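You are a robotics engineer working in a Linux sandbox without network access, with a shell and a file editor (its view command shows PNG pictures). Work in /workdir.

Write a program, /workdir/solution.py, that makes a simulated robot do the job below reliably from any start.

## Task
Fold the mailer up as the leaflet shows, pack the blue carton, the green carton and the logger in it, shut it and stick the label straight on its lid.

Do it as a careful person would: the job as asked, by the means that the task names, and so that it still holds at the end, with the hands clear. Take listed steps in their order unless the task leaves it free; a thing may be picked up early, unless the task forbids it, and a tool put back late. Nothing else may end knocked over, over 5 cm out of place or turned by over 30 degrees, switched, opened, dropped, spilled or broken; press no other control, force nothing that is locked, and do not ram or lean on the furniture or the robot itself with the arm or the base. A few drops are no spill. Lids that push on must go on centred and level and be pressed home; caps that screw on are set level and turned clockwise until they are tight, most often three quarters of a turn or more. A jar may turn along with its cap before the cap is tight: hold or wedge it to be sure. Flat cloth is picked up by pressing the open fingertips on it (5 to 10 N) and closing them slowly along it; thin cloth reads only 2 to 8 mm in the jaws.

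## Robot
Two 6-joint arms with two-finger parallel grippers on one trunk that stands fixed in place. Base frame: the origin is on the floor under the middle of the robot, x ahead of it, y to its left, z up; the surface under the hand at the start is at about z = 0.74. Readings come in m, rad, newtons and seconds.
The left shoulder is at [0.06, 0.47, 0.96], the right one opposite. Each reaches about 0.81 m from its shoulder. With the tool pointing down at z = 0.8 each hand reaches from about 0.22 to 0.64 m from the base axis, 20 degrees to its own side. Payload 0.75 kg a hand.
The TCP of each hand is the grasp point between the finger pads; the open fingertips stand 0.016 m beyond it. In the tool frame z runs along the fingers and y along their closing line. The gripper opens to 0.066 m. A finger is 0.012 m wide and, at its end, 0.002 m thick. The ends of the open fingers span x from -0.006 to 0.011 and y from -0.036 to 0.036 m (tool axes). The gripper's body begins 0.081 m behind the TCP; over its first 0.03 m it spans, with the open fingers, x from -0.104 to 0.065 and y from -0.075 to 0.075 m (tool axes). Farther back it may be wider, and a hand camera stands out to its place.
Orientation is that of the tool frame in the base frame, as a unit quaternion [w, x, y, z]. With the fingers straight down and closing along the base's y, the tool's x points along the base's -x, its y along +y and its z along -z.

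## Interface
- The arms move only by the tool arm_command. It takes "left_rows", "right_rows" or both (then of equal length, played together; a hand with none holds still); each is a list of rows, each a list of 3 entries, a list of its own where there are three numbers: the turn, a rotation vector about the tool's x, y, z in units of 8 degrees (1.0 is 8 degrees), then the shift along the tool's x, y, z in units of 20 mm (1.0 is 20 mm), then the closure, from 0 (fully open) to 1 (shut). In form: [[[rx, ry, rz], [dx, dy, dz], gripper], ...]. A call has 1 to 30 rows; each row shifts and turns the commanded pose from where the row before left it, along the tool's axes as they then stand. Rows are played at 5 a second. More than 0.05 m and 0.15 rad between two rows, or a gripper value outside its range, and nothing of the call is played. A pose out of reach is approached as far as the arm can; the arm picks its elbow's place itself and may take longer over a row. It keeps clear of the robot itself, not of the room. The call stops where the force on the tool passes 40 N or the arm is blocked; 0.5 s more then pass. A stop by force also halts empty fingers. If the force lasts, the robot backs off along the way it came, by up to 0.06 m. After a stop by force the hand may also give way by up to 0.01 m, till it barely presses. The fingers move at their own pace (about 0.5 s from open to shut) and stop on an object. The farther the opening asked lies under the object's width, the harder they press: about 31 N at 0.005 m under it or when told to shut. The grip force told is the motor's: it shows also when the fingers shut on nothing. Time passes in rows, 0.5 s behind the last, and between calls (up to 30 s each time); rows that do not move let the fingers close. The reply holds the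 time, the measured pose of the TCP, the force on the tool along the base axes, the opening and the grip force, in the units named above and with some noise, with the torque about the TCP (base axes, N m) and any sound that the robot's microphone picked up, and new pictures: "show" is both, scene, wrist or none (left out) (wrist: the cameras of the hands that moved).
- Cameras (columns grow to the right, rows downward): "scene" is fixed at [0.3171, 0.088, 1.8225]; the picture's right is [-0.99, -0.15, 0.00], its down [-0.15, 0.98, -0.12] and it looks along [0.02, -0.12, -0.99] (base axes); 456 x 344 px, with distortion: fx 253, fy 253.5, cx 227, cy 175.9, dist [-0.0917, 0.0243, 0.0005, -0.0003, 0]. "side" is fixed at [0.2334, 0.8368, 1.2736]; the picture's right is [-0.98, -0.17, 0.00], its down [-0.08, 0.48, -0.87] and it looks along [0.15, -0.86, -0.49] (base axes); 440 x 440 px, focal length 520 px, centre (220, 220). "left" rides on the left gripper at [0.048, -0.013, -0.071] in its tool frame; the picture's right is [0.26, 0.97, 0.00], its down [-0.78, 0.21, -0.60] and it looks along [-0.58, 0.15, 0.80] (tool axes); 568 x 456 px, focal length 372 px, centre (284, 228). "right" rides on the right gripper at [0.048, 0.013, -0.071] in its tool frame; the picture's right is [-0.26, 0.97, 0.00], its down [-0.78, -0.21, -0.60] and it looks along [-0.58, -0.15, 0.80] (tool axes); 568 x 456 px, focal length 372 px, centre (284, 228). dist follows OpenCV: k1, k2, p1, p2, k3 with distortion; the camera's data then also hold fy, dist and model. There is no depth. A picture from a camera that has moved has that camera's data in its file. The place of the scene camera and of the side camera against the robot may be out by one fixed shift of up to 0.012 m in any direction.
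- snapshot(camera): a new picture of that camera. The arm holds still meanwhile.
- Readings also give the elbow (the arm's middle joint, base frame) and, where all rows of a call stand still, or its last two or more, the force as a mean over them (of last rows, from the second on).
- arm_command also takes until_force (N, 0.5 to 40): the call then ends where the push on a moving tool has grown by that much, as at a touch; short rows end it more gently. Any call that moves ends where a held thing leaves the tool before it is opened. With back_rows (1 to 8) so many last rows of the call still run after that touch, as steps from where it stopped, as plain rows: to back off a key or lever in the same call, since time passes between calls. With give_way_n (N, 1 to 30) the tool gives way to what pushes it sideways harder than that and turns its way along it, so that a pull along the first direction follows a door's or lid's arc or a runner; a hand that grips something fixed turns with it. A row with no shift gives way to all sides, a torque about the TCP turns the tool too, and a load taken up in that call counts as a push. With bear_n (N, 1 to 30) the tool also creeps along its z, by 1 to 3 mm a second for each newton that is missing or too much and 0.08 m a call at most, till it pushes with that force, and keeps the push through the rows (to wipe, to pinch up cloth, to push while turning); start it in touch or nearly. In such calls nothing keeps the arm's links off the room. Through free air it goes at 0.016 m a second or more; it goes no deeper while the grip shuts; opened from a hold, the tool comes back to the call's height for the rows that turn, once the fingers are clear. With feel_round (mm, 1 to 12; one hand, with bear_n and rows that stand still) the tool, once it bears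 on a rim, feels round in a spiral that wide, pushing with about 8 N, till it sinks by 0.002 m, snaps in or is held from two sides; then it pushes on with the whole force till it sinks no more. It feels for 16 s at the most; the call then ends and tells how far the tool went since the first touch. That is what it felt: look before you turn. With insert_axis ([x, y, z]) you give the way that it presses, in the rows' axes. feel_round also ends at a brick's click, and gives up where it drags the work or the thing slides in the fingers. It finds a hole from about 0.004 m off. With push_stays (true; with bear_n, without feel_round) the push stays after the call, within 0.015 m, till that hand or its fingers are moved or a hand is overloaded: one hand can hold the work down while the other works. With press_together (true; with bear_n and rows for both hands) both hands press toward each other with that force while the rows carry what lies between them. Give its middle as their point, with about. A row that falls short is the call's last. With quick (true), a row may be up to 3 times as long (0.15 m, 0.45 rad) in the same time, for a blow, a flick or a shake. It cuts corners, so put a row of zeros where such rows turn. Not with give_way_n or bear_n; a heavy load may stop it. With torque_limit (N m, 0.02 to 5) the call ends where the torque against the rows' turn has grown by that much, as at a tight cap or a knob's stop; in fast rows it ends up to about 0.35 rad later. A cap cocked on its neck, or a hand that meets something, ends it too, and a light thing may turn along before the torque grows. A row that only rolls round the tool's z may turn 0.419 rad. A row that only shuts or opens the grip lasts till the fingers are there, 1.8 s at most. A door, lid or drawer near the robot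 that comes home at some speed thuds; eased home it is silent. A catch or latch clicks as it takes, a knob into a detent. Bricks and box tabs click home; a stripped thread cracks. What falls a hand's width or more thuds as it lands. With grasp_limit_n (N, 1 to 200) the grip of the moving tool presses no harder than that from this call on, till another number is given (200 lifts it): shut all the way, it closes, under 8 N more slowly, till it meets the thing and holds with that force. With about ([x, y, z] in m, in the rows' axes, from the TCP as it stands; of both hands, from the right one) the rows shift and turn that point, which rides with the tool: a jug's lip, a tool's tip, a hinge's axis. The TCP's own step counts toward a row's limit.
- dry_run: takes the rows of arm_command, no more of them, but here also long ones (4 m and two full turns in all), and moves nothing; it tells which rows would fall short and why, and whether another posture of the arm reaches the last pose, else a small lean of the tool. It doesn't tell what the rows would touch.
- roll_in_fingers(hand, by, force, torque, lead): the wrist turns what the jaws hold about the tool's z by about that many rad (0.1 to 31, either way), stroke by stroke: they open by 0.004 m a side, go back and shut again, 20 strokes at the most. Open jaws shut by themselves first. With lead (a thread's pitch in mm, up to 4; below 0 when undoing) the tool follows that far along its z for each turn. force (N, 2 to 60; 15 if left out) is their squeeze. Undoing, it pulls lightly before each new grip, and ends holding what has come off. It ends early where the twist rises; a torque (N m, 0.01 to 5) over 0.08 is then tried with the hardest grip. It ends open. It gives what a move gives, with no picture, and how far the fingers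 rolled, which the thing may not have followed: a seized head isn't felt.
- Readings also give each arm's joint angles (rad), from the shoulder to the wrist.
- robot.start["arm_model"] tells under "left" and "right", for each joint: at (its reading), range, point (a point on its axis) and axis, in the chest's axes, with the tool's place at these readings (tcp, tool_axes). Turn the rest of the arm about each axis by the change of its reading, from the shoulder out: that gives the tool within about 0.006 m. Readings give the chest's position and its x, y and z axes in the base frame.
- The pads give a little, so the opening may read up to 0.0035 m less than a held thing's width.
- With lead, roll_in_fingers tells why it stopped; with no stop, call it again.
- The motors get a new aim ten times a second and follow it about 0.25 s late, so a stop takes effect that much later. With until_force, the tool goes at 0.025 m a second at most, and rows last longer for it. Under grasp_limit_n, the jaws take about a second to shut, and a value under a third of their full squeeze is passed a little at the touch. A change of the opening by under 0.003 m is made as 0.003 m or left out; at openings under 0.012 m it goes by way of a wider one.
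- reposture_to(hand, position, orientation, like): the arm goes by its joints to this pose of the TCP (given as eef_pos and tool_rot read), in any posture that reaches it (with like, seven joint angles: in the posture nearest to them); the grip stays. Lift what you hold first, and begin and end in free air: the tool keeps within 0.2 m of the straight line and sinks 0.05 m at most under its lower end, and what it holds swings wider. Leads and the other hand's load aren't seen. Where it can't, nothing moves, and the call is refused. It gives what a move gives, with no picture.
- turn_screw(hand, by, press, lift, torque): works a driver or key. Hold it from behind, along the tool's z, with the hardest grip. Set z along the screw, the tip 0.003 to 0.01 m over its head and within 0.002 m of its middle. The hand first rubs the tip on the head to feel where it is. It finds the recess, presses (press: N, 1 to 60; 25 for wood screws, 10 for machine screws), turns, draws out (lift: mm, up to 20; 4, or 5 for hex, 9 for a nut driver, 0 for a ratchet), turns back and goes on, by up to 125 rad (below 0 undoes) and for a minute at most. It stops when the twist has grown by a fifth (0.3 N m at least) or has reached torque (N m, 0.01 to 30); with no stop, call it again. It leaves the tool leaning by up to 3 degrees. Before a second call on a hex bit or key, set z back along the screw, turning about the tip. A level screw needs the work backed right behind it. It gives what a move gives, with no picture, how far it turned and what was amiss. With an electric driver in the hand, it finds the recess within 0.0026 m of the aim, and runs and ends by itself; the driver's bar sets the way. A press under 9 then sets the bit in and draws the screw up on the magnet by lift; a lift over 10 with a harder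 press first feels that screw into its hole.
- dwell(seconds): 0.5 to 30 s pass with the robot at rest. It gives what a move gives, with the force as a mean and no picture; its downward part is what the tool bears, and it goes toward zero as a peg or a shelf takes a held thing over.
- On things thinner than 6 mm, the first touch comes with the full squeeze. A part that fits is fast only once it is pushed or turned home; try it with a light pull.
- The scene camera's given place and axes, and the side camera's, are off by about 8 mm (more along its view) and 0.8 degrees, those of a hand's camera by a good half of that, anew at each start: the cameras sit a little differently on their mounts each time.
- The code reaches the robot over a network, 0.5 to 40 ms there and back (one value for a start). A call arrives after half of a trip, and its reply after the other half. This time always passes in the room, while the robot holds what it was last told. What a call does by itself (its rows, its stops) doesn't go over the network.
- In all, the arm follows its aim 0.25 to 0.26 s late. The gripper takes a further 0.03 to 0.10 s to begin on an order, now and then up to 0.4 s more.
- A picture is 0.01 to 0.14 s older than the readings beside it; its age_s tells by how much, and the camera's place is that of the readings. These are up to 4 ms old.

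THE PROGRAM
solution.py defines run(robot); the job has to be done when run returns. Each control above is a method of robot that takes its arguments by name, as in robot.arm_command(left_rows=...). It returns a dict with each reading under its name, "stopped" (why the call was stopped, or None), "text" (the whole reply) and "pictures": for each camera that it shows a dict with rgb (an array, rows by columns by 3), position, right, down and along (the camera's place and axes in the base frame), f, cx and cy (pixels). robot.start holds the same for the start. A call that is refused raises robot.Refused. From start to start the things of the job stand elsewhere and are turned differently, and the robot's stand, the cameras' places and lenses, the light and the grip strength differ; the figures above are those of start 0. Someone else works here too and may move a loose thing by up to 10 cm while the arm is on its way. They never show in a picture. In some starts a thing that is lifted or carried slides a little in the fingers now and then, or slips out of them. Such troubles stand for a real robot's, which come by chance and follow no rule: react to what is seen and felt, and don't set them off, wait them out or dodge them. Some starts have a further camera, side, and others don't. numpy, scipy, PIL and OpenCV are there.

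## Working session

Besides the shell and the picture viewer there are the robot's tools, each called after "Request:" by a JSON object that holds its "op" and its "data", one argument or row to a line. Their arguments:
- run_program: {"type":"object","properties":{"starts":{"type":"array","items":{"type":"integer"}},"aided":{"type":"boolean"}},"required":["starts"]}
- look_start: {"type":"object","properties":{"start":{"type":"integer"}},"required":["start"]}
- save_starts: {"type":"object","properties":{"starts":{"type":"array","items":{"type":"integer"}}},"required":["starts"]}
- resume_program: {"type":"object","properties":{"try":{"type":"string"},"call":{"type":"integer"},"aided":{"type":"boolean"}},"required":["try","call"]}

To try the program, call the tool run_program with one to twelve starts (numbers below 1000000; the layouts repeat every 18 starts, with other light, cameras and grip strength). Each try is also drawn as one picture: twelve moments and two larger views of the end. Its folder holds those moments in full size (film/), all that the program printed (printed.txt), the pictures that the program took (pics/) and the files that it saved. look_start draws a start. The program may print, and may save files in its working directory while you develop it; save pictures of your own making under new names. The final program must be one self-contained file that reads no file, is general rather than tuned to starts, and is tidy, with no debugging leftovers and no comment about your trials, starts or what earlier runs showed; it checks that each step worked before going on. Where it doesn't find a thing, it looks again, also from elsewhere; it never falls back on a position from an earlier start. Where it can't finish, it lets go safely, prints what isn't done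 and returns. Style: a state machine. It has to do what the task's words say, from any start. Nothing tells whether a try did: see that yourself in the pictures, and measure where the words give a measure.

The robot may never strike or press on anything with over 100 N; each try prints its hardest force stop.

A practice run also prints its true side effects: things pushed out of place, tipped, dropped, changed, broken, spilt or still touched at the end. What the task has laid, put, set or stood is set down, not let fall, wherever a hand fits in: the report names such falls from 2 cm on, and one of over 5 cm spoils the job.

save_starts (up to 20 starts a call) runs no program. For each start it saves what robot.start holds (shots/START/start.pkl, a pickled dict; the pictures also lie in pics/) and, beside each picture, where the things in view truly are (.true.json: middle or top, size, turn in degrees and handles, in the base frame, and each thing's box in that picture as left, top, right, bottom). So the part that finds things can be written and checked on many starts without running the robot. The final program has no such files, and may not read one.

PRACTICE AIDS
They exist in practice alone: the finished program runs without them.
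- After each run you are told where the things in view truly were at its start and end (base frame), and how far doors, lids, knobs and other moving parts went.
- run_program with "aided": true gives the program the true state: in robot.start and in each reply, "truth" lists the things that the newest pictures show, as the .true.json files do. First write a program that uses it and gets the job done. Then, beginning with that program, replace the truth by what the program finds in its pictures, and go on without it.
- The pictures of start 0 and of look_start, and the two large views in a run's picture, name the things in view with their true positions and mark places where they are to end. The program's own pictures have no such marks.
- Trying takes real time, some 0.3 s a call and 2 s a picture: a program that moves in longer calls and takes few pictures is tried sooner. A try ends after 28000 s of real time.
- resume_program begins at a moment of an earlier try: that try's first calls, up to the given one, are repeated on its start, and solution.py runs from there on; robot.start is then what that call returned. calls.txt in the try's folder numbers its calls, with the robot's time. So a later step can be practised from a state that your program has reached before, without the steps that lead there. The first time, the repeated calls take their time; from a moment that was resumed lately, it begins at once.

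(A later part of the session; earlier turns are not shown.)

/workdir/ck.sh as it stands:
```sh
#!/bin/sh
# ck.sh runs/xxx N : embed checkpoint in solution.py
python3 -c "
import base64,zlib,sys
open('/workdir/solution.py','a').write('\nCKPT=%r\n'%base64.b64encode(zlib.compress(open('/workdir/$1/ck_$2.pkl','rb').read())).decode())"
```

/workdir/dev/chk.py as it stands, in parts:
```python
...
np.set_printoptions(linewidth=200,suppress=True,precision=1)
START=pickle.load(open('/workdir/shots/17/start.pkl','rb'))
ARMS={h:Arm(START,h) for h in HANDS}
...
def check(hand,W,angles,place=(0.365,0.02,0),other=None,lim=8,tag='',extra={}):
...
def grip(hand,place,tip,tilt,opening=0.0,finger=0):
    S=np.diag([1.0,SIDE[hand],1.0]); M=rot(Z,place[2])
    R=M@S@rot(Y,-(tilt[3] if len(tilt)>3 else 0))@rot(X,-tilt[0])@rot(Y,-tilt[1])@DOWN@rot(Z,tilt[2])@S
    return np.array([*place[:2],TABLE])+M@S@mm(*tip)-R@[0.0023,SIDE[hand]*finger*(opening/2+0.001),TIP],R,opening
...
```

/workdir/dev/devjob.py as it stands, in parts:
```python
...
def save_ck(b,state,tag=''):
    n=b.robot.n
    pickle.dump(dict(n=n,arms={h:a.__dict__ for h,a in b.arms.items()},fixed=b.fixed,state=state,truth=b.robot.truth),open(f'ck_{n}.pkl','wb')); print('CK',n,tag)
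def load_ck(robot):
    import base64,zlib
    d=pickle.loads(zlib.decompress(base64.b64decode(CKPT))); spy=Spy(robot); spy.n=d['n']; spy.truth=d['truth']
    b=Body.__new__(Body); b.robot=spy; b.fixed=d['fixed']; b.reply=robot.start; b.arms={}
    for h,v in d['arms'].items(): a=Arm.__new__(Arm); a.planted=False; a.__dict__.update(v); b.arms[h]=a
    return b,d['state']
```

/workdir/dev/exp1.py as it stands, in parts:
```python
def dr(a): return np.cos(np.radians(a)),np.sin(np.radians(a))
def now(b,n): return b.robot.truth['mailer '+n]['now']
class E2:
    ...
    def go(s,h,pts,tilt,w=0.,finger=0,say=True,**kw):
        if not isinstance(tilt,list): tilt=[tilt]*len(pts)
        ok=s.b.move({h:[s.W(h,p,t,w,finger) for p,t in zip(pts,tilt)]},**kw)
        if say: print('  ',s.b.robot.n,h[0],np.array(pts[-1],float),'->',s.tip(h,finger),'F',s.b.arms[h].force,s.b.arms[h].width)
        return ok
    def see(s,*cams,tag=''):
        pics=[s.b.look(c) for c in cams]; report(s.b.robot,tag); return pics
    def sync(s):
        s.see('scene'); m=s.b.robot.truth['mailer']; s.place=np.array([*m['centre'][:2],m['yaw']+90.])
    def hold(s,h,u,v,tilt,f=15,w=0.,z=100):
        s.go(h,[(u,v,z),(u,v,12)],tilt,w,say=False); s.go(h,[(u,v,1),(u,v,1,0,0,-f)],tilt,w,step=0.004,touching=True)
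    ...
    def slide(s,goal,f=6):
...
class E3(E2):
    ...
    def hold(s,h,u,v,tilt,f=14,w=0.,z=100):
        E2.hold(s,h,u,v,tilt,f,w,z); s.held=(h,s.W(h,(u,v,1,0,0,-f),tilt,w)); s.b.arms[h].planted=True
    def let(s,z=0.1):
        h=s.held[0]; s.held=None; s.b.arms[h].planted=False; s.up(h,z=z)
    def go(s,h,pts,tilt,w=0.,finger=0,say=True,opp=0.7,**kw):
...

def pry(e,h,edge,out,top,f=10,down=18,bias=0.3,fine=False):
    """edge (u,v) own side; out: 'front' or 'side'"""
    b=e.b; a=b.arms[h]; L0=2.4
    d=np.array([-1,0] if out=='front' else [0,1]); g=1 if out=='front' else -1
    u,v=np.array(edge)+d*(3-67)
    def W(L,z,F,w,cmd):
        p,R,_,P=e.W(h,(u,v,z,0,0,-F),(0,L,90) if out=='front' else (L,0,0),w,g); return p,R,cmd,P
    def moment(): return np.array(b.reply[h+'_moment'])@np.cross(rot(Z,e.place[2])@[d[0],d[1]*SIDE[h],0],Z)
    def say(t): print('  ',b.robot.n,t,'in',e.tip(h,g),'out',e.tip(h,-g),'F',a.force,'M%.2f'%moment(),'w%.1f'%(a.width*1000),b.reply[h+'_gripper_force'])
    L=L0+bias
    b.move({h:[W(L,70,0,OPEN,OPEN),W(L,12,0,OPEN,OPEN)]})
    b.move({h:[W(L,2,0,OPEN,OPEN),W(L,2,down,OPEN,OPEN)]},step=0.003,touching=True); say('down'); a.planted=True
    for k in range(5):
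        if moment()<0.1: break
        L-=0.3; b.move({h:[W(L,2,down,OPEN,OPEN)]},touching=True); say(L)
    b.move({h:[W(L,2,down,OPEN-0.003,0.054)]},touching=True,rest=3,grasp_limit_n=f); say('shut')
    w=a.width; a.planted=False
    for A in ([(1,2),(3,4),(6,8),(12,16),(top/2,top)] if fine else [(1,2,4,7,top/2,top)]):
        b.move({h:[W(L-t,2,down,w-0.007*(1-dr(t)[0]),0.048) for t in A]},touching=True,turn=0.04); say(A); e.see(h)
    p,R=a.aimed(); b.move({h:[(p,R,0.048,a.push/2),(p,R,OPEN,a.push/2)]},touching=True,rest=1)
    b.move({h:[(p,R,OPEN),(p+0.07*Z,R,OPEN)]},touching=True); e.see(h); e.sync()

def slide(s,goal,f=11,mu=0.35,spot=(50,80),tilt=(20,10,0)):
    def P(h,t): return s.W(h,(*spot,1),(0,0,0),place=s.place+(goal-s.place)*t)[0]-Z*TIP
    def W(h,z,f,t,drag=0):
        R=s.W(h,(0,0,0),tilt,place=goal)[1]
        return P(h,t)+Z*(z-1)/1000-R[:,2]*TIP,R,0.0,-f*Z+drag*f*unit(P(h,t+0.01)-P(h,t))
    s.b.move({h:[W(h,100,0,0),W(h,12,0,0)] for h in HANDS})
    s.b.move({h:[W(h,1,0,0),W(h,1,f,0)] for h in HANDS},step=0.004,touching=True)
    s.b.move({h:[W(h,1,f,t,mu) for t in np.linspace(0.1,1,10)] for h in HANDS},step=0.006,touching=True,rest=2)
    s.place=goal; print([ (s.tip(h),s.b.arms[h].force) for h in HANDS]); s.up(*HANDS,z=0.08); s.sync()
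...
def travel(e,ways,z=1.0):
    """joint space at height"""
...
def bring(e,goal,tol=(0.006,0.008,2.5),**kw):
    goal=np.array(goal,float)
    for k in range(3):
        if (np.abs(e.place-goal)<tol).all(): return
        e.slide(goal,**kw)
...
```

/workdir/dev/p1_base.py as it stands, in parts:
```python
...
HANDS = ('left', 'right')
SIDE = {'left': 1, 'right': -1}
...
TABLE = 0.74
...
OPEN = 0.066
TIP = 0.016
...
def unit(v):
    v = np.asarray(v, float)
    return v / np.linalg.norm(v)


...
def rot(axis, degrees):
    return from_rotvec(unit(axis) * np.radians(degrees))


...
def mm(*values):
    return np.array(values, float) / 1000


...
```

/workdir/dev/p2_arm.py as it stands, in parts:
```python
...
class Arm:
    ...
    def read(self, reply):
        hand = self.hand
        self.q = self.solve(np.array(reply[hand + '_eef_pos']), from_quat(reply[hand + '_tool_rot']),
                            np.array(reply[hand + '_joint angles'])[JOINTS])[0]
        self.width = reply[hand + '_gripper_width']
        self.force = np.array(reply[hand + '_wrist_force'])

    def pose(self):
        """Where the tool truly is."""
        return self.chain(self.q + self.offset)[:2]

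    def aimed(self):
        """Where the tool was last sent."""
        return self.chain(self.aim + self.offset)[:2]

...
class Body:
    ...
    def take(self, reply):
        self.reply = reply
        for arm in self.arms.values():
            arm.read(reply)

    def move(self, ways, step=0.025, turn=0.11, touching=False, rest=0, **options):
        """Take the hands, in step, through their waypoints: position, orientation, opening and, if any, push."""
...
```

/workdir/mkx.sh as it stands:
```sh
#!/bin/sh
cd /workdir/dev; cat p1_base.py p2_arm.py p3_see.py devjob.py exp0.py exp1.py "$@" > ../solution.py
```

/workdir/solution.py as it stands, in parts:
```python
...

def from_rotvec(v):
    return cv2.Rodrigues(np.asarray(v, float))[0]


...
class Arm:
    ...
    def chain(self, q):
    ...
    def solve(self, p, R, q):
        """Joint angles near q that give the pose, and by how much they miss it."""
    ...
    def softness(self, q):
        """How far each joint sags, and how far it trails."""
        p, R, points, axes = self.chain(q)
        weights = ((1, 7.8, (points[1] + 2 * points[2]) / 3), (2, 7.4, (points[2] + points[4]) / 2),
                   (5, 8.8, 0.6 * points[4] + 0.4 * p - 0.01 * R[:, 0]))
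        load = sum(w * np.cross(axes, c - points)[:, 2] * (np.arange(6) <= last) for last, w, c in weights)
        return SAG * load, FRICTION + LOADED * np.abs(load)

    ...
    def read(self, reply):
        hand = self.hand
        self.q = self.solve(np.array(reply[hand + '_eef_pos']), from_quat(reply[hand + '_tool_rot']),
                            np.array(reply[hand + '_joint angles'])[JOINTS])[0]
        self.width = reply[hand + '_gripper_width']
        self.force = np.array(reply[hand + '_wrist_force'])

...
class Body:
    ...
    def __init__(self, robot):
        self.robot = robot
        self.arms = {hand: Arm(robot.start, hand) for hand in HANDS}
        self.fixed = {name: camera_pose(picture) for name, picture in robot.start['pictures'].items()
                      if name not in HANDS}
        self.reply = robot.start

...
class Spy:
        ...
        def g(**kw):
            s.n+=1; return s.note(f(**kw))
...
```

```bash
cd /workdir && python3 - <<'E'
s=open('dev/exp1.py').read()
i=s.index('def pry('); j=s.index('def slide(s,goal,f=11')
s=s[:i]+'''def pry(e,h,edge,out,top,f=10,down=18,bias=0.3,spin=None,dwell=15):
    """edge (u,v) own side; out: 'front' or 'side'"""
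    b=e.b; a=b.arms[h]; L0=2.4
    spin=(90 if out=='front' else 0) if spin is None else spin
    d=np.array([-1,0] if out=='front' else [0,1]); g=1 if spin else -1
    u,v=np.array(edge)+d*(3-67)
    def W(L,z,F,w,cmd):
        p,R,_,P=e.W(h,(u,v,z,0,0,-F),(0,L,spin) if out=='front' else (L,0,spin),w,g); return p,R,cmd,P
    def moment(): return np.array(b.reply[h+'_moment'])@np.cross(rot(Z,e.place[2])@[d[0],d[1]*SIDE[h],0],Z)
    def say(t): print('  ',b.robot.n,t,'in',e.tip(h,g),'out',e.tip(h,-g),'F',a.force,'M%.2f'%moment(),'w%.1f'%(a.width*1000),b.reply[h+'_gripper_force'])
    L=L0+bias
    b.move({h:[W(L,70,0,OPEN,OPEN),W(L,12,0,OPEN,OPEN)]})
    b.move({h:[W(L,2,0,OPEN,OPEN),W(L,2,down,OPEN,OPEN)]},step=0.003,touching=True); say('down'); a.planted=True
    for k in range(5):
        if moment()<0.1: break
        L-=0.3; b.move({h:[W(L,2,down,OPEN,OPEN)]},touching=True); say('%.1f'%L)
    b.move({h:[W(L,2,down,OPEN-0.003,0.054)]},touching=True,rest=3,grasp_limit_n=f); say('shut')
    w=a.width; a.planted=False
    b.move({h:[W(L-t,2,down,w-0.007*(1-dr(t)[0]),0.048) for t in (1,2,4,7,top/2,top)]},touching=True,turn=0.04,rest=dwell); say('top'); e.see(h)
    p,R=a.aimed(); b.move({h:[(p,R,0.048,a.push/2),(p,R,OPEN,a.push/2)]},touching=True,rest=1)
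    b.move({h:[(p,R,OPEN),(p+0.07*Z,R,OPEN)]},touching=True); e.see(h); e.sync()

'''+s[j:]
open('dev/exp1.py','w').write(s)
E
cat > dev/e18.py <<'E'
def run(robot):
    b,place=load_ck(robot); e=E3(b,place); e.sync(); h='left'; a=b.arms[h]
    e.travel({'left':e.W('left',(-78,75,150),(0,0,90),OPEN),'right':e.W('right',(20,110,150),(20,0,0),OPEN)})
    pry(e,h,(-108.8,75),'front',38)
    e.go(h,[(-114,60,90)],(22,10,90),OPEN,-1)
    e.hold('right',20,55,(4,0,0),16,OPEN); e.sync(); save_ck(b,e.place)
    th=now(b,'front wall'); c,s=dr(th); eu,ez=-54-54.8*c,54.8*s
    e.go(h,[(eu-12,60,40),(eu-10,60,7)],(22,10,90),OPEN,-1)
    e.go(h,[(eu+3,60,7),(eu+3,60,7,6,0,0)],(22,10,90),OPEN,-1,touching=True,step=0.004); e.see(h)
    for t in (32,42,55):
        c2,s2=dr(t); e.go(h,[(-54-54.8*c2+3,60,7+54.8*(s2-s)*(0.9 if t<50 else 0.8),5,0,2)],(22,10,90),OPEN,-1,touching=True,step=0.004); e.see(h)
    for t in (70,90,110,125,137):
        c2,s2=dr(t); e.go(h,[(-54-40*c2-1.4*s2,60,1.4+40*s2-1.4*c2+(3 if t>100 else 0),3*s2,0,3*c2)],(22,10,90),OPEN,-1,touching=True,step=0.006); e.see(h)
    b.take(b.robot.dwell(seconds=6)); e.see('side')
    e.go(h,[(-54,60,45),(-75,60,45),(-80,60,100)],(22,10,90),OPEN,-1); e.let(); e.see(h,'side'); e.sync(); save_ck(b,e.place)
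E
cat > dev/t17.py <<'E'
exec(open('/workdir/dev/chk.py').read())
pl=(0.365,0.02,0)
H=grip('right',pl,(20,55,3),(4,0,0),OPEN)
for th,tip in ((22,(-114,60,7)),(55,(-82,60,25)),(90,(-56,60,41)),(137,(-25,60,30))):
    check('left',grip('left',pl,tip,(22,10,90),OPEN,-1),{'front':th},pl,H,tag=str(th),lim=15)
check('right',H,{'front':137},pl,lim=15)
E
python3 dev/t17.py; ./mkx.sh e18.py && ./ck.sh runs/018_start17 30
```

```text
22 l reach 0.362  q [ 0.2  0.2 -0.7] low 64 plate 1 floor:10[f+1 z26 @-51,72] front:10[f+1 z26 @-54,72]
55 l reach 0.380  q [ 0.3  0.3 -0.8] low 82  front:-1[f-1 z-3 @-109,57] Lfear:11[f-1 z-14 @-106,92]
90 l reach 0.396  q [ 0.3  0.4 -0.9]   front:0[f-1 z16 @-94,61] HAND:21[d405 z-63 @2,9]
137 l reach 0.415  q [ 0.3  0.4 -1. ] low 87  front:-1[f-1 z15 @-94,64] HAND:6[d405 z-78 @2,9]
 r reach 0.532  q [0.1 1.  0.9] low 88  floor:-1[f-1 z14 @18,-90] Router:4[f-1 z13 @12,-96]
```

```bash
cd /workdir && sed -i 's/(22,10,90)/(25,7,90)/g; s/,60,/,70,/g; s/e.hold(.right.,20,55,(4,0,0)/e.hold("right",20,58,(0,0,0)/' dev/e18.py && ./mkx.sh e18.py && ./ck.sh runs/018_start17 30
```

```text
(no output)
```

Request:
{"op": "resume_program", "data": {
  "try": "018_start17",
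  "call": 30,
  "aided": true
}}

```text
start 17: the program ran to its end; ended at 101 s after 44 calls; force stops 0; side effects: none; picture: runs/034_start17/film.png
truly, at the start (base frame, m): mailer middle [0.34, 0.048, 0.741], turned -90.0 degrees; blue carton middle [0.439, 0.474, 0.763], turned -26.0 degrees; mailer inside top [0.344, 0.048, 0.743], turned -90.0 degrees; green carton middle [0.406, 0.407, 0.758], turned -26.0 degrees; logger middle [0.374, 0.342, 0.757], turned -26.0 degrees; label middle [0.359, -0.316, 0.815], turned -83.0 degrees; mailer front wall middle [0.258, 0.048, 0.741], turned to -0.0 degrees (shut 90.0, open 0.0); mailer right front ear middle [0.26, -0.068, 0.741], turned to -0.0 degrees (shut 90.0, open 0.0); mailer right outer wall middle [0.34, -0.075, 0.741], turned to -0.0 degrees (shut 90.0, open 0.0); mailer right wall top middle [0.34, -0.106, 0.741], turned to 0.0 degrees (shut 90.0, open 0.0); mailer back wall middle [0.421, 0.049, 0.741], turned to -0.0 degrees (shut 90.0, open 0.0); mailer right inner wall middle [0.34, -0.136, 0.741], turned to 0.0 degrees (shut 90.0, open 0.0); mailer right back ear middle [0.42, -0.067, 0.741], turned to 0.0 degrees (shut 90.0, open 0.0); mailer left front ear middle [0.259, 0.164, 0.741], turned to -0.0 degrees (shut 90.0, open 0.0); mailer left outer wall middle [0.339, 0.172, 0.741], turned to -0.0 degrees (shut 90.0, open 0.0); mailer left wall top middle [0.339, 0.203, 0.741], turned to 0.0 degrees (shut 90.0, open 0.0)
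truly, at the end (base frame, m): mailer middle [0.375, 0.023, 0.742], turned -91.0 degrees; blue carton middle [0.439, 0.474, 0.763], turned -26.0 degrees; mailer inside top [0.379, 0.023, 0.743], turned -91.0 degrees; green carton middle [0.406, 0.407, 0.758], turned -26.0 degrees; logger middle [0.374, 0.342, 0.757], turned -26.0 degrees; label middle [0.359, -0.316, 0.815], turned -83.0 degrees; mailer left front ear middle [0.316, 0.14, 0.767], turned to 0.0 degrees (shut 90.0, open 0.0); mailer front wall middle [0.315, 0.024, 0.768], turned to 76.6 degrees (shut 90.0, open 0.0); mailer right outer wall middle [0.374, -0.1, 0.742], turned to 0.1 degrees (shut 90.0, open 0.0); mailer right front ear middle [0.314, -0.092, 0.767], turned to 0.0 degrees (shut 90.0, open 0.0); mailer left outer wall middle [0.377, 0.147, 0.742], turned to 0.1 degrees (shut 90.0, open 0.0); mailer right back ear middle [0.454, -0.094, 0.742], turned to 0.0 degrees (shut 90.0, open 0.0); mailer back wall middle [0.457, 0.022, 0.742], turned to 0.0 degrees (shut 90.0, open 0.0); mailer right wall top middle [0.373, -0.131, 0.742], turned to -0.0 degrees (shut 90.0, open 0.0); mailer left wall top middle [0.377, 0.177, 0.742], turned to -0.0 degrees (shut 90.0, open 0.0); mailer left inner wall middle [0.377, 0.208, 0.742], turned to -0.0 degrees (shut 90.0, open 0.0)
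truly, parts that move: mailer front wall turns from 90 (shut) to 0 (open) degrees: -0 at the start, -0 to 131.8 on the way, 76.6 at the end; mailer right front ear turns from 90 (shut) to 0 (open) degrees: -0 at the start, -0 to -0 on the way, 0 at the end; mailer right outer wall turns from 90 (shut) to 0 (open) degrees: -0 at the start, -0 to 0.2 on the way, 0.1 at the end; mailer right wall top turns from 90 (shut) to 0 (open) degrees: 0 at the start, 0 to 0 on the way, -0 at the end; mailer back wall turns from 90 (shut) to 0 (open) degrees: -0 at the start, -0 to 0.1 on the way, 0 at the end; mailer right inner wall turns from 90 (shut) to 0 (open) degrees: 0 at the start, 0 to 0 on the way, -0 at the end; mailer right back ear turns from 90 (shut) to 0 (open) degrees: 0 at the start, 0 to 0 on the way, 0 at the end; mailer left front ear turns from 90 (shut) to 0 (open) degrees: -0 at the start, -0 to -0 on the way, 0 at the end
.3   0.9] out [-95.   75.   36.1] F [-9.6 10.  25.6] M-0.63 w58.9 8.8
[40]  front=43 | [0.369, 0.025, 0.741] 0.0 tilt 0
[43]  front=20 | [0.375, 0.023, 0.742] 0.0 tilt 0
[44]  front=20 | [0.375, 0.023, 0.742] 0.0 tilt 0
   45 l [-114.   70.   90.] -> [-114.2   70.2   90.2] F [ 5.1 -7.  -3.2] w66.0
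   47 r [ 20.  58.   1.   0.   0. -16.] -> [19.4 57.1  1.6] F [-1.9 -2.4 24.2] w65.7
[48]  front=20 | [0.375, 0.023, 0.741] 0.0 tilt 0
CK 48 
   49 l [-115.5   70.     7. ] -> [-115.6   68.9    8.4] F [-3.7  2.8  3.4] w66.0 | H [19.4 57.   1.6] [-2.4 -2.4 23.8]
   50 l [-102.5   70.     7.     6.     0.     0. ] -> [-103.8   68.6    7.1] F [-10.2   3.1  -3.1] w66.0 | H [19.3 57.1  1.6] [ 4.7  1.  24.1]
[51]  front=21 | [0.375, 0.023, 0.741] 0.0 tilt 0
   52 l [-97.5  70.   16.3   5.    0.    2. ] -> [-99.   67.2  16.4] F [-7.3  2.1 -2.9] w66.0 | H [19.2 57.4  1.7] [-1.1 -6.  21. ]
[53]  front=32 | [0.375, 0.023, 0.741] -1.0 tilt 0
   54 l [-91.7  70.   23.1   5.    0.    2. ] -> [-92.   66.6  23.8] F [-7.3  1.7 -5.3] w66.0 | H [19.2 57.1  1.6] [ 9.6  8.9 23.7]
[55]  front=43 | [0.375, 0.023, 0.741] -1.0 tilt 0
   56 l [-82.4  70.   27.9   5.    0.    2. ] -> [-81.8  65.3  31. ] F [-7.2  2.6 -4.7] w66.0 | H [19.2 57.2  1.6] [ 9.5  8.2 23.9]
[57]  front=57 | [0.375, 0.023, 0.741] -1.0 tilt 0
   58 l [-69.   70.   38.5   2.8   0.    1. ] -> [-72.2  66.   37.3] F [-3.9 -2.1 -9.8] w66.0 | H [19.1 57.3  1.6] [-3.5 -7.1 23.2]
[59]  front=69 | [0.375, 0.023, 0.741] -1.0 tilt 0
   60 l [-55.4  70.   41.4   3.    0.    0. ] -> [-58.   66.2  41.7] F [-10.1   6.2   3.4] w66.0 | H [19.2 57.4  1.6] [ 0.8 -1.6 22.7]
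[61]  front=86 | [0.375, 0.023, 0.741] -1.0 tilt 0
   62 l [-41.6  70.   42.5   2.8   0.   -1. ] -> [-46.4  66.2  41.3] F [-10.7   5.4   2.5] w66.0 | H [19.2 57.4  1.5] [ 0.6 -1.2 22.3]
[63]  front=102 | [0.375, 0.023, 0.741] -1.0 tilt 0
   64 l [-32.2  70.   38.    2.5   0.   -1.7] -> [-35.9  65.8  37.9] F [-9.3  4.2  3.7] w66.0 | H [19.2 57.4  1.5] [ 7.9  7.2 23.7]
[65]  front=118 | [0.375, 0.023, 0.741] -1.0 tilt 0
   66 l [-25.7  70.   32.7   2.    0.   -2.2] -> [-28.3  65.6  33.1] F [-8.1  3.6  6.2] w66.0 | H [19.2 57.4  1.5] [ 3.3  1.4 23.9]
[67]  front=130 | [0.375, 0.023, 0.741] -1.0 tilt 0
[69]  front=132 | [0.375, 0.023, 0.741] -1.0 tilt 0
   70 l [-80.  70. 100.] -> [-79.3  69.3  99.7] F [-0.1 -0.4 -6.1] w66.0 | H [19.2 57.5  1.5] [-2.6 -2.9 22.8]
[73]  front=77 | [0.375, 0.023, 0.742] -1.0 tilt 0
[74]  front=77 | [0.375, 0.023, 0.742] -1.0 tilt 0
CK 74
```

```bash
cd /workdir
cat > dev/exp2.py <<'E'
def slide(s,goal,f=12,mu=0.4,spot=(-8,125),tilt=(15,0,90)):
    b=s.b; start=s.place.copy()
    def P(h,pl): return np.array([*pl[:2],TABLE])+rot(Z,pl[2])@mm(spot[0],SIDE[h]*spot[1],0)
    def W(h,z,f,pl,drag=np.zeros(3)):
        R=s.W(h,(0,0,0),tilt,place=pl)[1]
        return P(h,pl)+Z*z/1000-R@[0.0023,0,TIP],R,0.0,-f*Z+f*drag
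    def tips(): return {h:b.arms[h].pose()[0]+b.arms[h].pose()[1]@[0.0023,0,TIP] for h in HANDS}
    s.travel({h:W(h,90,0,start) for h in HANDS})
    b.move({h:[W(h,12,0,start)] for h in HANDS})
    b.move({h:[W(h,2,0,start),W(h,2,f,start)] for h in HANDS},step=0.004,touching=True)
    t0=tips(); aim=start.copy(); target=goal.copy(); at=start
    for k in range(4):
        D={h:mu*unit(P(h,goal)-P(h,at)) for h in HANDS}
        b.move({h:[W(h,2,f,aim+(target-aim)*t,D[h]) for t in (0.1,0.4,0.7,1)] for h in HANDS},step=0.008,touching=True,rest=2); aim=target.copy()
        t1=tips(); d0,d1=(t['left']-t['right'] for t in (t0,t1)); turn=np.degrees(np.arctan2(d1[1],d1[0])-np.arctan2(d0[1],d0[0]))
        c=(t1['left']+t1['right'])/2+rot(Z,turn)@(np.array([*start[:2],0])-(t0['left']+t0['right'])/2); at=np.array([c[0],c[1],start[2]+turn]); print('   slid',at*[1000,1000,1])
        if (np.abs(at-goal)<[0.003,0.004,1.2]).all(): break
        target=target+0.8*(goal-at)
    b.move({h:[W(h,2,f,at),W(h,2,0,at),W(h,90,0,at)] for h in HANDS},touching=True); s.sync()
E3.slide=slide
def lift_lid(e):
    b=e.b
    e.travel({'right':e.W('right',(15,35,110),(15,20,90)),'left':e.W('left',(163,100,110),(0,0,0),OPEN)})
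    pry(e,'left',(163,130),'side',20,f=9)
    e.hold('right',15,35,(15,20,90),14); e.sync()
    h='left'; r=115; w=OPEN; g=1; T=(48,0,0)
    e.go(h,[(54+r,150,70),(54+r,142,10)],T,w,g,say=False)
    e.go(h,[(54+r,140,0),(54+r,140,-1,0,0,-3)],T,w,g,step=0.002,touching=True); z0=e.tip(h,g)[2]
    e.go(h,[(54+r,140,z0+1),(54+r,122,z0+1),(54+r,105,z0+8)],T,w,g,step=0.006,touching=True); e.see(h)
    def arc(a,v=105): c,s=dr(a); return (54+r*c,v,1.4+r*s)
    A=(10,20,30,40,50,60,70,76)
    e.go(h,[arc(a) for a in A],[(48,0,0,0.45*a) for a in A],w,g,touching=True,step=0.012,rest=20); e.see(h,'scene')
    e.go(h,[arc(a) for a in (60,45,36)]+[arc(36,170)],[(48,0,0,0.45*a) for a in (60,45,36,36)],w,g); e.let(); e.see('side'); e.sync()
def over_back(e):
    b=e.b
    def arc(a,v=55):
        r,L,sw=(np.interp(a,(15,60,90,120,150,175),t) for t in ((180,174,170,165,150,140),(62,58,55,45,30,25),(10,4,0,-5,-15,-20)))
        c,s=dr(a); return (54+r*c,v,1.4+r*s),(L,0,90,sw)
    h='right'; a0=now(b,'back wall')-14
    p,t=arc(a0,130)
    e.travel({'left':e.W('left',(-10,190,100),(20,0,90),OPEN),'right':e.W('right',(p[0],p[1],120),t)})
    e.hold('left',-10,190,(20,0,90),16,OPEN); e.sync()
    def sweep(L,**k): P=[arc(*a) if isinstance(a,tuple) else arc(a) for a in L]; e.go(h,[p for p,t in P],[t for p,t in P],touching=True,step=0.02,**k)
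    sweep([(a0,130),(a0,55),*np.linspace(a0,141,11)[1:]]); b.take(b.robot.dwell(seconds=7))
    sweep([*range(130,59,-12),(60,130)]); e.let(); e.see('side','left'); e.sync()
E
cat > dev/e19.py <<'E'
def run(robot):
    b,place=load_ck(robot); e=E3(b,place); e.sync()
    e.bring([0.335,0.03,18.]); lift_lid(e); save_ck(b,e.place)
    e.bring([0.36,0.02,-5.]); over_back(e); save_ck(b,e.place)
E
cat > dev/t17.py <<'E'
exec(open('/workdir/dev/chk.py').read())
pl=(0.335,0.03,18)
H=grip('right',pl,(15,35,3),(15,20,90))
for th in (0,40,76):
    c,s=dr(th); r=115; check('left',grip('left',pl,(54+r*c,105,1.4+r*s),(48,0,0,0.45*th),OPEN,1),{'back':th*0.88,'lid':6,'left wing':35,'front':78},pl,H,tag=str(th),lim=15)
    check('right',H,{'back':th*0.88,'lid':6,'front':78},pl,lim=15)
for th in (0,32,80): check('left',grip('left',pl,(-8,125,3),(15,0,90)),{'back':th,'front':78},pl,grip('right',pl,(-8,125,3),(15,0,90)),lim=15)
E
python3 dev/t17.py; ./mkx.sh exp2.py e19.py && ./ck.sh runs/034_start17 74
```

```text
0 l reach 0.398  q [ 1.6  0.6 -0.7] low 36  Lwing:12[f+1 z-17 @160,130]
 r reach 0.470  q [-0.1  0.4 -0.7] low 56  floor:-1[f+1 z14 @12,-39] front:12[body z-69 @-109,-78]
40 l reach 0.340  q [ 2.1  0.4 -1.3]   lid:15[f+1 z31 @176,84] Lwing:4[f+1 z-10 @168,130]
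 r reach 0.470  q [-0.1  0.4 -0.7] low 56  floor:-1[f+1 z14 @12,-39] front:12[body z-69 @-109,-78]
76 l reach 0.285 MISS 45 q [ 3.1  0.4 -2.4]   Lwing:-2[f+1 z-5 @171,130]
 r reach 0.470  q [-0.1  0.4 -0.7] low 56  floor:-1[f+1 z14 @12,-39] front:12[body z-69 @-109,-78]
 l reach 0.345  q [ 0.3  0.3 -0.6] low 71 plate 13 Louter:-1[f-1 z15 @-10,129]
 l reach 0.345  q [ 0.3  0.3 -0.6] low 71 plate 13 Louter:-1[f-1 z15 @-10,129]
 l reach 0.345  q [ 0.3  0.3 -0.6] low 71 plate 13 Lwing:3[body z-78 @154,126] Louter:-1[f-1 z15 @-10,129]
```

Request:
{"op": "resume_program", "data": {
  "try": "034_start17",
  "call": 74,
  "aided": true
}}

```text
start 17: the program crashed; ended at 101 s after 2 calls; force stops 0; side effects: none; picture: runs/035_start17/film.png
truly, at the start (base frame, m): mailer middle [0.34, 0.048, 0.741], turned -90.0 degrees; blue carton middle [0.439, 0.474, 0.763], turned -26.0 degrees; mailer inside top [0.344, 0.048, 0.743], turned -90.0 degrees; green carton middle [0.406, 0.407, 0.758], turned -26.0 degrees; logger middle [0.374, 0.342, 0.757], turned -26.0 degrees; label middle [0.359, -0.316, 0.815], turned -83.0 degrees; mailer front wall middle [0.258, 0.048, 0.741], turned to -0.0 degrees (shut 90.0, open 0.0); mailer right front ear middle [0.26, -0.068, 0.741], turned to -0.0 degrees (shut 90.0, open 0.0); mailer right outer wall middle [0.34, -0.075, 0.741], turned to -0.0 degrees (shut 90.0, open 0.0); mailer right wall top middle [0.34, -0.106, 0.741], turned to 0.0 degrees (shut 90.0, open 0.0); mailer back wall middle [0.421, 0.049, 0.741], turned to -0.0 degrees (shut 90.0, open 0.0); mailer right inner wall middle [0.34, -0.136, 0.741], turned to 0.0 degrees (shut 90.0, open 0.0); mailer right back ear middle [0.42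, -0.067, 0.741], turned to 0.0 degrees (shut 90.0, open 0.0); mailer left front ear middle [0.259, 0.164, 0.741], turned to -0.0 degrees (shut 90.0, open 0.0); mailer left outer wall middle [0.339, 0.172, 0.741], turned to -0.0 degrees (shut 90.0, open 0.0); mailer left wall top middle [0.339, 0.203, 0.741], turned to 0.0 degrees (shut 90.0, open 0.0)
truly, at the end (base frame, m): mailer middle [0.375, 0.023, 0.742], turned -91.0 degrees; blue carton middle [0.439, 0.474, 0.763], turned -26.0 degrees; mailer inside top [0.379, 0.023, 0.743], turned -91.0 degrees; green carton middle [0.406, 0.407, 0.758], turned -26.0 degrees; logger middle [0.374, 0.342, 0.757], turned -26.0 degrees; label middle [0.359, -0.316, 0.815], turned -83.0 degrees; mailer left front ear middle [0.316, 0.14, 0.767], turned to 0.0 degrees (shut 90.0, open 0.0); mailer front wall middle [0.315, 0.024, 0.768], turned to 76.6 degrees (shut 90.0, open 0.0); mailer right outer wall middle [0.374, -0.1, 0.742], turned to 0.1 degrees (shut 90.0, open 0.0); mailer right front ear middle [0.314, -0.092, 0.767], turned to 0.0 degrees (shut 90.0, open 0.0); mailer left outer wall middle [0.377, 0.147, 0.742], turned to 0.1 degrees (shut 90.0, open 0.0); mailer right back ear middle [0.454, -0.094, 0.742], turned to 0.0 degrees (shut 90.0, open 0.0); mailer back wall middle [0.457, 0.022, 0.742], turned to 0.0 degrees (shut 90.0, open 0.0); mailer right wall top middle [0.373, -0.131, 0.742], turned to -0.0 degrees (shut 90.0, open 0.0); mailer left wall top middle [0.377, 0.177, 0.742], turned to -0.0 degrees (shut 90.0, open 0.0); mailer left inner wall middle [0.377, 0.208, 0.742], turned to -0.0 degrees (shut 90.0, open 0.0)
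truly, parts that move: mailer front wall turns from 90 (shut) to 0 (open) degrees: -0 at the start, -0 to 131.8 on the way, 76.6 at the end; mailer right front ear turns from 90 (shut) to 0 (open) degrees: -0 at the start, -0 to -0 on the way, 0 at the end; mailer right outer wall turns from 90 (shut) to 0 (open) degrees: -0 at the start, -0 to 0.2 on the way, 0.1 at the end; mailer right wall top turns from 90 (shut) to 0 (open) degrees: 0 at the start, 0 to 0 on the way, -0 at the end; mailer back wall turns from 90 (shut) to 0 (open) degrees: -0 at the start, -0 to 0.1 on the way, 0 at the end; mailer right inner wall turns from 90 (shut) to 0 (open) degrees: 0 at the start, 0 to 0 on the way, -0 at the end; mailer right back ear turns from 90 (shut) to 0 (open) degrees: 0 at the start, 0 to 0 on the way, 0 at the end; mailer left front ear turns from 90 (shut) to 0 (open) degrees: -0 at the start, -0 to -0 on the way, 0 at the end
[75]  front=77 | [0.375, 0.023, 0.742] -1.0 tilt 0
Traceback (most recent call last):
  File "solution.py", line 789, in run
    e.bring([0.335,0.03,18.]); lift_lid(e); save_ck(b,e.place)
    ~~~~~~~^^^^^^^^^^^^^^^^^^
  File "solution.py", line 740, in bring
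    e.slide(goal,**kw)
    ~~~~~~~^^^^^^^^^^^
  File "solution.py", line 749, in slide
    s.travel({h:W(h,90,0,start) for h in HANDS})
    ~~~~~~~~^^^^^^^^^^^^^^^^^^^^^^^^^^^^^^^^^^^^
  File "solution.py", line 734, in travel
    return b.move(out,step=0.04,turn=0.14)
           ~~~~~~^^^^^^^^^^^^^^^^^^^^^^^^^
  File "solution.py", line 274, in move
    self.take(self.robot.arm_command(**{hand + '_rows': plans[hand][0][first:last] for hand in ways},
              ~~~~~~~~~~~~~~~~~~~~~~^^^^^^^^^^^^^^^^^^^^^^^^^^^^^^^^^^^^^^^^^^^^^^^^^^^^^^^^^^^^^^^^^
  File "solution.py", line 569, in g
    s.n+=1; return s.note(f(**kw))
                          ~^^^^^^
Refused: row 21 steps farther than a row can; nothing moved
```

```bash
cd /workdir && sed -i 's/step=0.04,turn=0.14/step=0.04,turn=0.12/' dev/exp1.py && sed -i 's/0\.45\*a/0.25*a/g; s/spot=(-8,125)/spot=(-10,136)/' dev/exp2.py && sed -i 's/0.45\*th/0.25*th/; s/(-8,125,3)/(-10,136,3)/g' dev/t17.py && python3 dev/t17.py; cat > ck.sh <<'E'
#!/bin/sh
# ck.sh runs/xxx N : embed checkpoint in solution.py
python3 -c "
import base64,zlib,sys
open('/workdir/solution.py','a').write('\nCKPT=%r\n'%base64.b64encode(zlib.compress(open('/workdir/$1/ck_$2.pkl','rb').read())).decode())"
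E
./mkx.sh exp2.py e19.py && ./ck.sh runs/034_start17 74
```

```text
0 l reach 0.398  q [ 1.6  0.6 -0.7] low 36  Lwing:12[f+1 z-17 @160,130]
 r reach 0.470  q [-0.1  0.4 -0.7] low 56  floor:-1[f+1 z14 @12,-39] front:12[body z-69 @-109,-78]
40 l reach 0.355  q [ 1.7  0.4 -0.8]   lid:15[f+1 z31 @174,84] Lwing:4[f+1 z-9 @168,130]
 r reach 0.470  q [-0.1  0.4 -0.7] low 56  floor:-1[f+1 z14 @12,-39] front:12[body z-69 @-109,-78]
76 l reach 0.308  q [ 2.3  0.3 -1.3]   Lwing:-2[f+1 z2 @172,123]
 r reach 0.470  q [-0.1  0.4 -0.7] low 56  floor:-1[f+1 z14 @12,-39] front:12[body z-69 @-109,-78]
 l reach 0.334  q [ 0.3  0.3 -0.6] low 71 plate 8 Louter:0[f-1 z15 @-13,141] Ltop:8[f-1 z12 @-22,151] Linner:14[f-1 z11 @-20,157]
 l reach 0.334  q [ 0.3  0.3 -0.6] low 71 plate 8 Louter:0[f-1 z15 @-13,141] Ltop:8[f-1 z12 @-22,151] Linner:14[f-1 z11 @-20,157]
 l reach 0.334  q [ 0.3  0.3 -0.6] low 71 plate 8 Lwing:5[body z-77 @155,129] Louter:0[f-1 z15 @-13,141] Ltop:8[f-1 z12 @-22,151] Linner:14[f-1 z11 @-20,157]
```

Request:
{"op": "resume_program", "data": {
  "try": "034_start17",
  "call": 74,
  "aided": true
}}

```text
start 17: the program crashed; ended at 101 s after 2 calls; force stops 0; side effects: none; picture: runs/036_start17/film.png
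truly, at the start (base frame, m): mailer middle [0.34, 0.048, 0.741], turned -90.0 degrees; blue carton middle [0.439, 0.474, 0.763], turned -26.0 degrees; mailer inside top [0.344, 0.048, 0.743], turned -90.0 degrees; green carton middle [0.406, 0.407, 0.758], turned -26.0 degrees; logger middle [0.374, 0.342, 0.757], turned -26.0 degrees; label middle [0.359, -0.316, 0.815], turned -83.0 degrees; mailer front wall middle [0.258, 0.048, 0.741], turned to -0.0 degrees (shut 90.0, open 0.0); mailer right front ear middle [0.26, -0.068, 0.741], turned to -0.0 degrees (shut 90.0, open 0.0); mailer right outer wall middle [0.34, -0.075, 0.741], turned to -0.0 degrees (shut 90.0, open 0.0); mailer right wall top middle [0.34, -0.106, 0.741], turned to 0.0 degrees (shut 90.0, open 0.0); mailer back wall middle [0.421, 0.049, 0.741], turned to -0.0 degrees (shut 90.0, open 0.0); mailer right inner wall middle [0.34, -0.136, 0.741], turned to 0.0 degrees (shut 90.0, open 0.0); mailer right back ear middle [0.42, -0.067, 0.741], turned to 0.0 degrees (shut 90.0, open 0.0); mailer left front ear middle [0.259, 0.164, 0.741], turned to -0.0 degrees (shut 90.0, open 0.0); mailer left outer wall middle [0.339, 0.172, 0.741], turned to -0.0 degrees (shut 90.0, open 0.0); mailer left wall top middle [0.339, 0.203, 0.741], turned to 0.0 degrees (shut 90.0, open 0.0)
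truly, at the end (base frame, m): mailer middle [0.375, 0.023, 0.742], turned -91.0 degrees; blue carton middle [0.439, 0.474, 0.763], turned -26.0 degrees; mailer inside top [0.379, 0.023, 0.743], turned -91.0 degrees; green carton middle [0.406, 0.407, 0.758], turned -26.0 degrees; logger middle [0.374, 0.342, 0.757], turned -26.0 degrees; label middle [0.359, -0.316, 0.815], turned -83.0 degrees; mailer left front ear middle [0.316, 0.14, 0.767], turned to 0.0 degrees (shut 90.0, open 0.0); mailer front wall middle [0.315, 0.024, 0.768], turned to 76.6 degrees (shut 90.0, open 0.0); mailer right outer wall middle [0.374, -0.1, 0.742], turned to 0.1 degrees (shut 90.0, open 0.0); mailer right front ear middle [0.314, -0.092, 0.767], turned to 0.0 degrees (shut 90.0, open 0.0); mailer left outer wall middle [0.377, 0.147, 0.742], turned to 0.1 degrees (shut 90.0, open 0.0); mailer right back ear middle [0.454, -0.094, 0.742], turned to 0.0 degrees (shut 90.0, open 0.0); mailer back wall middle [0.457, 0.022, 0.742], turned to 0.0 degrees (shut 90.0, open 0.0); mailer right wall top middle [0.373, -0.131, 0.742], turned to -0.0 degrees (shut 90.0, open 0.0); mailer left wall top middle [0.377, 0.177, 0.742], turned to -0.0 degrees (shut 90.0, open 0.0); mailer left inner wall middle [0.377, 0.208, 0.742], turned to -0.0 degrees (shut 90.0, open 0.0)
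truly, parts that move: mailer front wall turns from 90 (shut) to 0 (open) degrees: -0 at the start, -0 to 76.6 on the way, 76.6 at the end; mailer right front ear turns from 90 (shut) to 0 (open) degrees: -0 at the start, -0 to -0 on the way, 0 at the end; mailer right outer wall turns from 90 (shut) to 0 (open) degrees: -0 at the start, -0 to 0.1 on the way, 0.1 at the end; mailer right wall top turns from 90 (shut) to 0 (open) degrees: 0 at the start, 0 to 0 on the way, -0 at the end; mailer back wall turns from 90 (shut) to 0 (open) degrees: -0 at the start, -0 to -0 on the way, 0 at the end; mailer right inner wall turns from 90 (shut) to 0 (open) degrees: 0 at the start, 0 to 0 on the way, 0 at the end; mailer right back ear turns from 90 (shut) to 0 (open) degrees: 0 at the start, 0 to 0 on the way, 0 at the end; mailer left front ear turns from 90 (shut) to 0 (open) degrees: -0 at the start, -0 to -0 on the way, 0 at the end
[75]  front=77 | [0.375, 0.023, 0.742] -1.0 tilt 0
Traceback (most recent call last):
  File "solution.py", line 789, in run
    e.bring([0.335,0.03,18.]); lift_lid(e); save_ck(b,e.place)
    ~~~~~~~^^^^^^^^^^^^^^^^^^
  File "solution.py", line 740, in bring
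    e.slide(goal,**kw)
    ~~~~~~~^^^^^^^^^^^
  File "solution.py", line 749, in slide
    s.travel({h:W(h,90,0,start) for h in HANDS})
    ~~~~~~~~^^^^^^^^^^^^^^^^^^^^^^^^^^^^^^^^^^^^
  File "solution.py", line 734, in travel
    return b.move(out,step=0.04,turn=0.12)
           ~~~~~~^^^^^^^^^^^^^^^^^^^^^^^^^
  File "solution.py", line 274, in move
    self.take(self.robot.arm_command(**{hand + '_rows': plans[hand][0][first:last] for hand in ways},
              ~~~~~~~~~~~~~~~~~~~~~~^^^^^^^^^^^^^^^^^^^^^^^^^^^^^^^^^^^^^^^^^^^^^^^^^^^^^^^^^^^^^^^^^
  File "solution.py", line 569, in g
    s.n+=1; return s.note(f(**kw))
                          ~^^^^^^
Refused: row 21 steps farther than a row can; nothing moved
```

```bash
cd /workdir && sed -i 's/step=0.04,turn=0.12/step=0.03,turn=0.12/' dev/exp1.py && cat > dev/mock.py <<'E'
"""kinematic dry run of solution.py: checks row limits and reach. truth is static except for slides."""
import runpy,pickle,sys,copy,numpy as np,io,contextlib,os
os.chdir('/tmp'); G=runpy.run_path('/workdir/solution.py'); g=G['run'].__globals__
from scipy.spatial.transform import Rotation
class Refused(Exception): pass
class Mock:
    Refused=Refused
    def __init__(s):
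        s.start=pickle.load(open('/workdir/shots/17/start.pkl','rb')); s.calls=0; s.rows=0; s.worst={}
    def bind(s,b):
        s.b=b; s.arms=copy.deepcopy(b.arms); s.cmd={h:a.chain(a.command)[:2] for h,a in s.arms.items()}; s.w={h:a.width for h,a in s.arms.items()}
    def reply(s):
        r=dict(stopped=None,text='',pictures=s.start['pictures'])
        for h,a in s.arms.items():
            p,R=a.chain(a.q)[:2]; x,y,z,w=Rotation.from_matrix(R).as_quat()
            r.update({h+'_eef_pos':p,h+'_tool_rot':[w,x,y,z],h+'_joint angles':np.insert(a.q,2,0),h+'_gripper_width':s.w[h],h+'_wrist_force':np.zeros(3),h+'_moment':np.zeros(3),h+'_gripper_force':0})
        return r
    def arm_command(s,**k):
        s.calls+=1
        for h,a in s.arms.items():
            rows=k.get(h+'_rows') or []; assert len(rows)<=30
            for i,(r,d,c) in enumerate(rows):
                r=np.radians(8)*np.array(r); d=0.02*np.array(d)
                if np.linalg.norm(d)>0.05 or np.linalg.norm(r)>0.15: raise Refused(f'row {i} {h} {np.linalg.norm(d)} {np.linalg.norm(r)}')
                p,R=s.cmd[h]; s.cmd[h]=(p+R@d,R@g['from_rotvec'](r)); q,miss=a.solve(*s.cmd[h],a.q); a.q=q-a.softness(q)[0]; s.w[h]=0.066*(1-c)
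                if miss>0.001: print('MISS',s.calls,h,i,miss,file=sys.stderr)
                if abs(q[4])<0.2 or abs(q[3])>2.7 or abs(q[5])>2.8 or q[4]>2.05: s.worst[s.calls,h]=np.round(q,2)
        s.rows+=len(k.get('left_rows') or k.get('right_rows')); return s.reply()
    def dwell(s,**k): s.calls+=1; return s.reply()
    def snapshot(s,**k): s.calls+=1; return s.reply()
m=Mock(); old=g['load_ck']
def load(rb):
    b,st=old(rb); m.bind(b); return b,st
g['load_ck']=load; g['prepare']=lambda p:dict(p); g['save_ck']=lambda *a,**k:None
E3=g['E3']; sl=E3.slide
def slide(e,goal,**k):
    sl(e,goal,**k); t=e.b.robot.truth['mailer']; t['centre'][:2]=goal[:2]; t['yaw']=goal[2]-90; e.place=goal
E3.slide=slide
N=g['now']; FAKE=eval(sys.argv[1]) if len(sys.argv)>1 else {}
g['now']=lambda b,n: FAKE[n] if n in FAKE else N(b,n)
with contextlib.redirect_stdout(io.StringIO()): g['run'](m)
print('mock ok',m.calls,'calls',m.rows,'rows'); [print(' near limit',k,v) for k,v in m.worst.items()]
E
./mkx.sh exp2.py e19.py && ./ck.sh runs/034_start17 74 && python3 dev/mock.py "{'back wall':33}"
```

```text
mock ok 55 calls 427 rows
```

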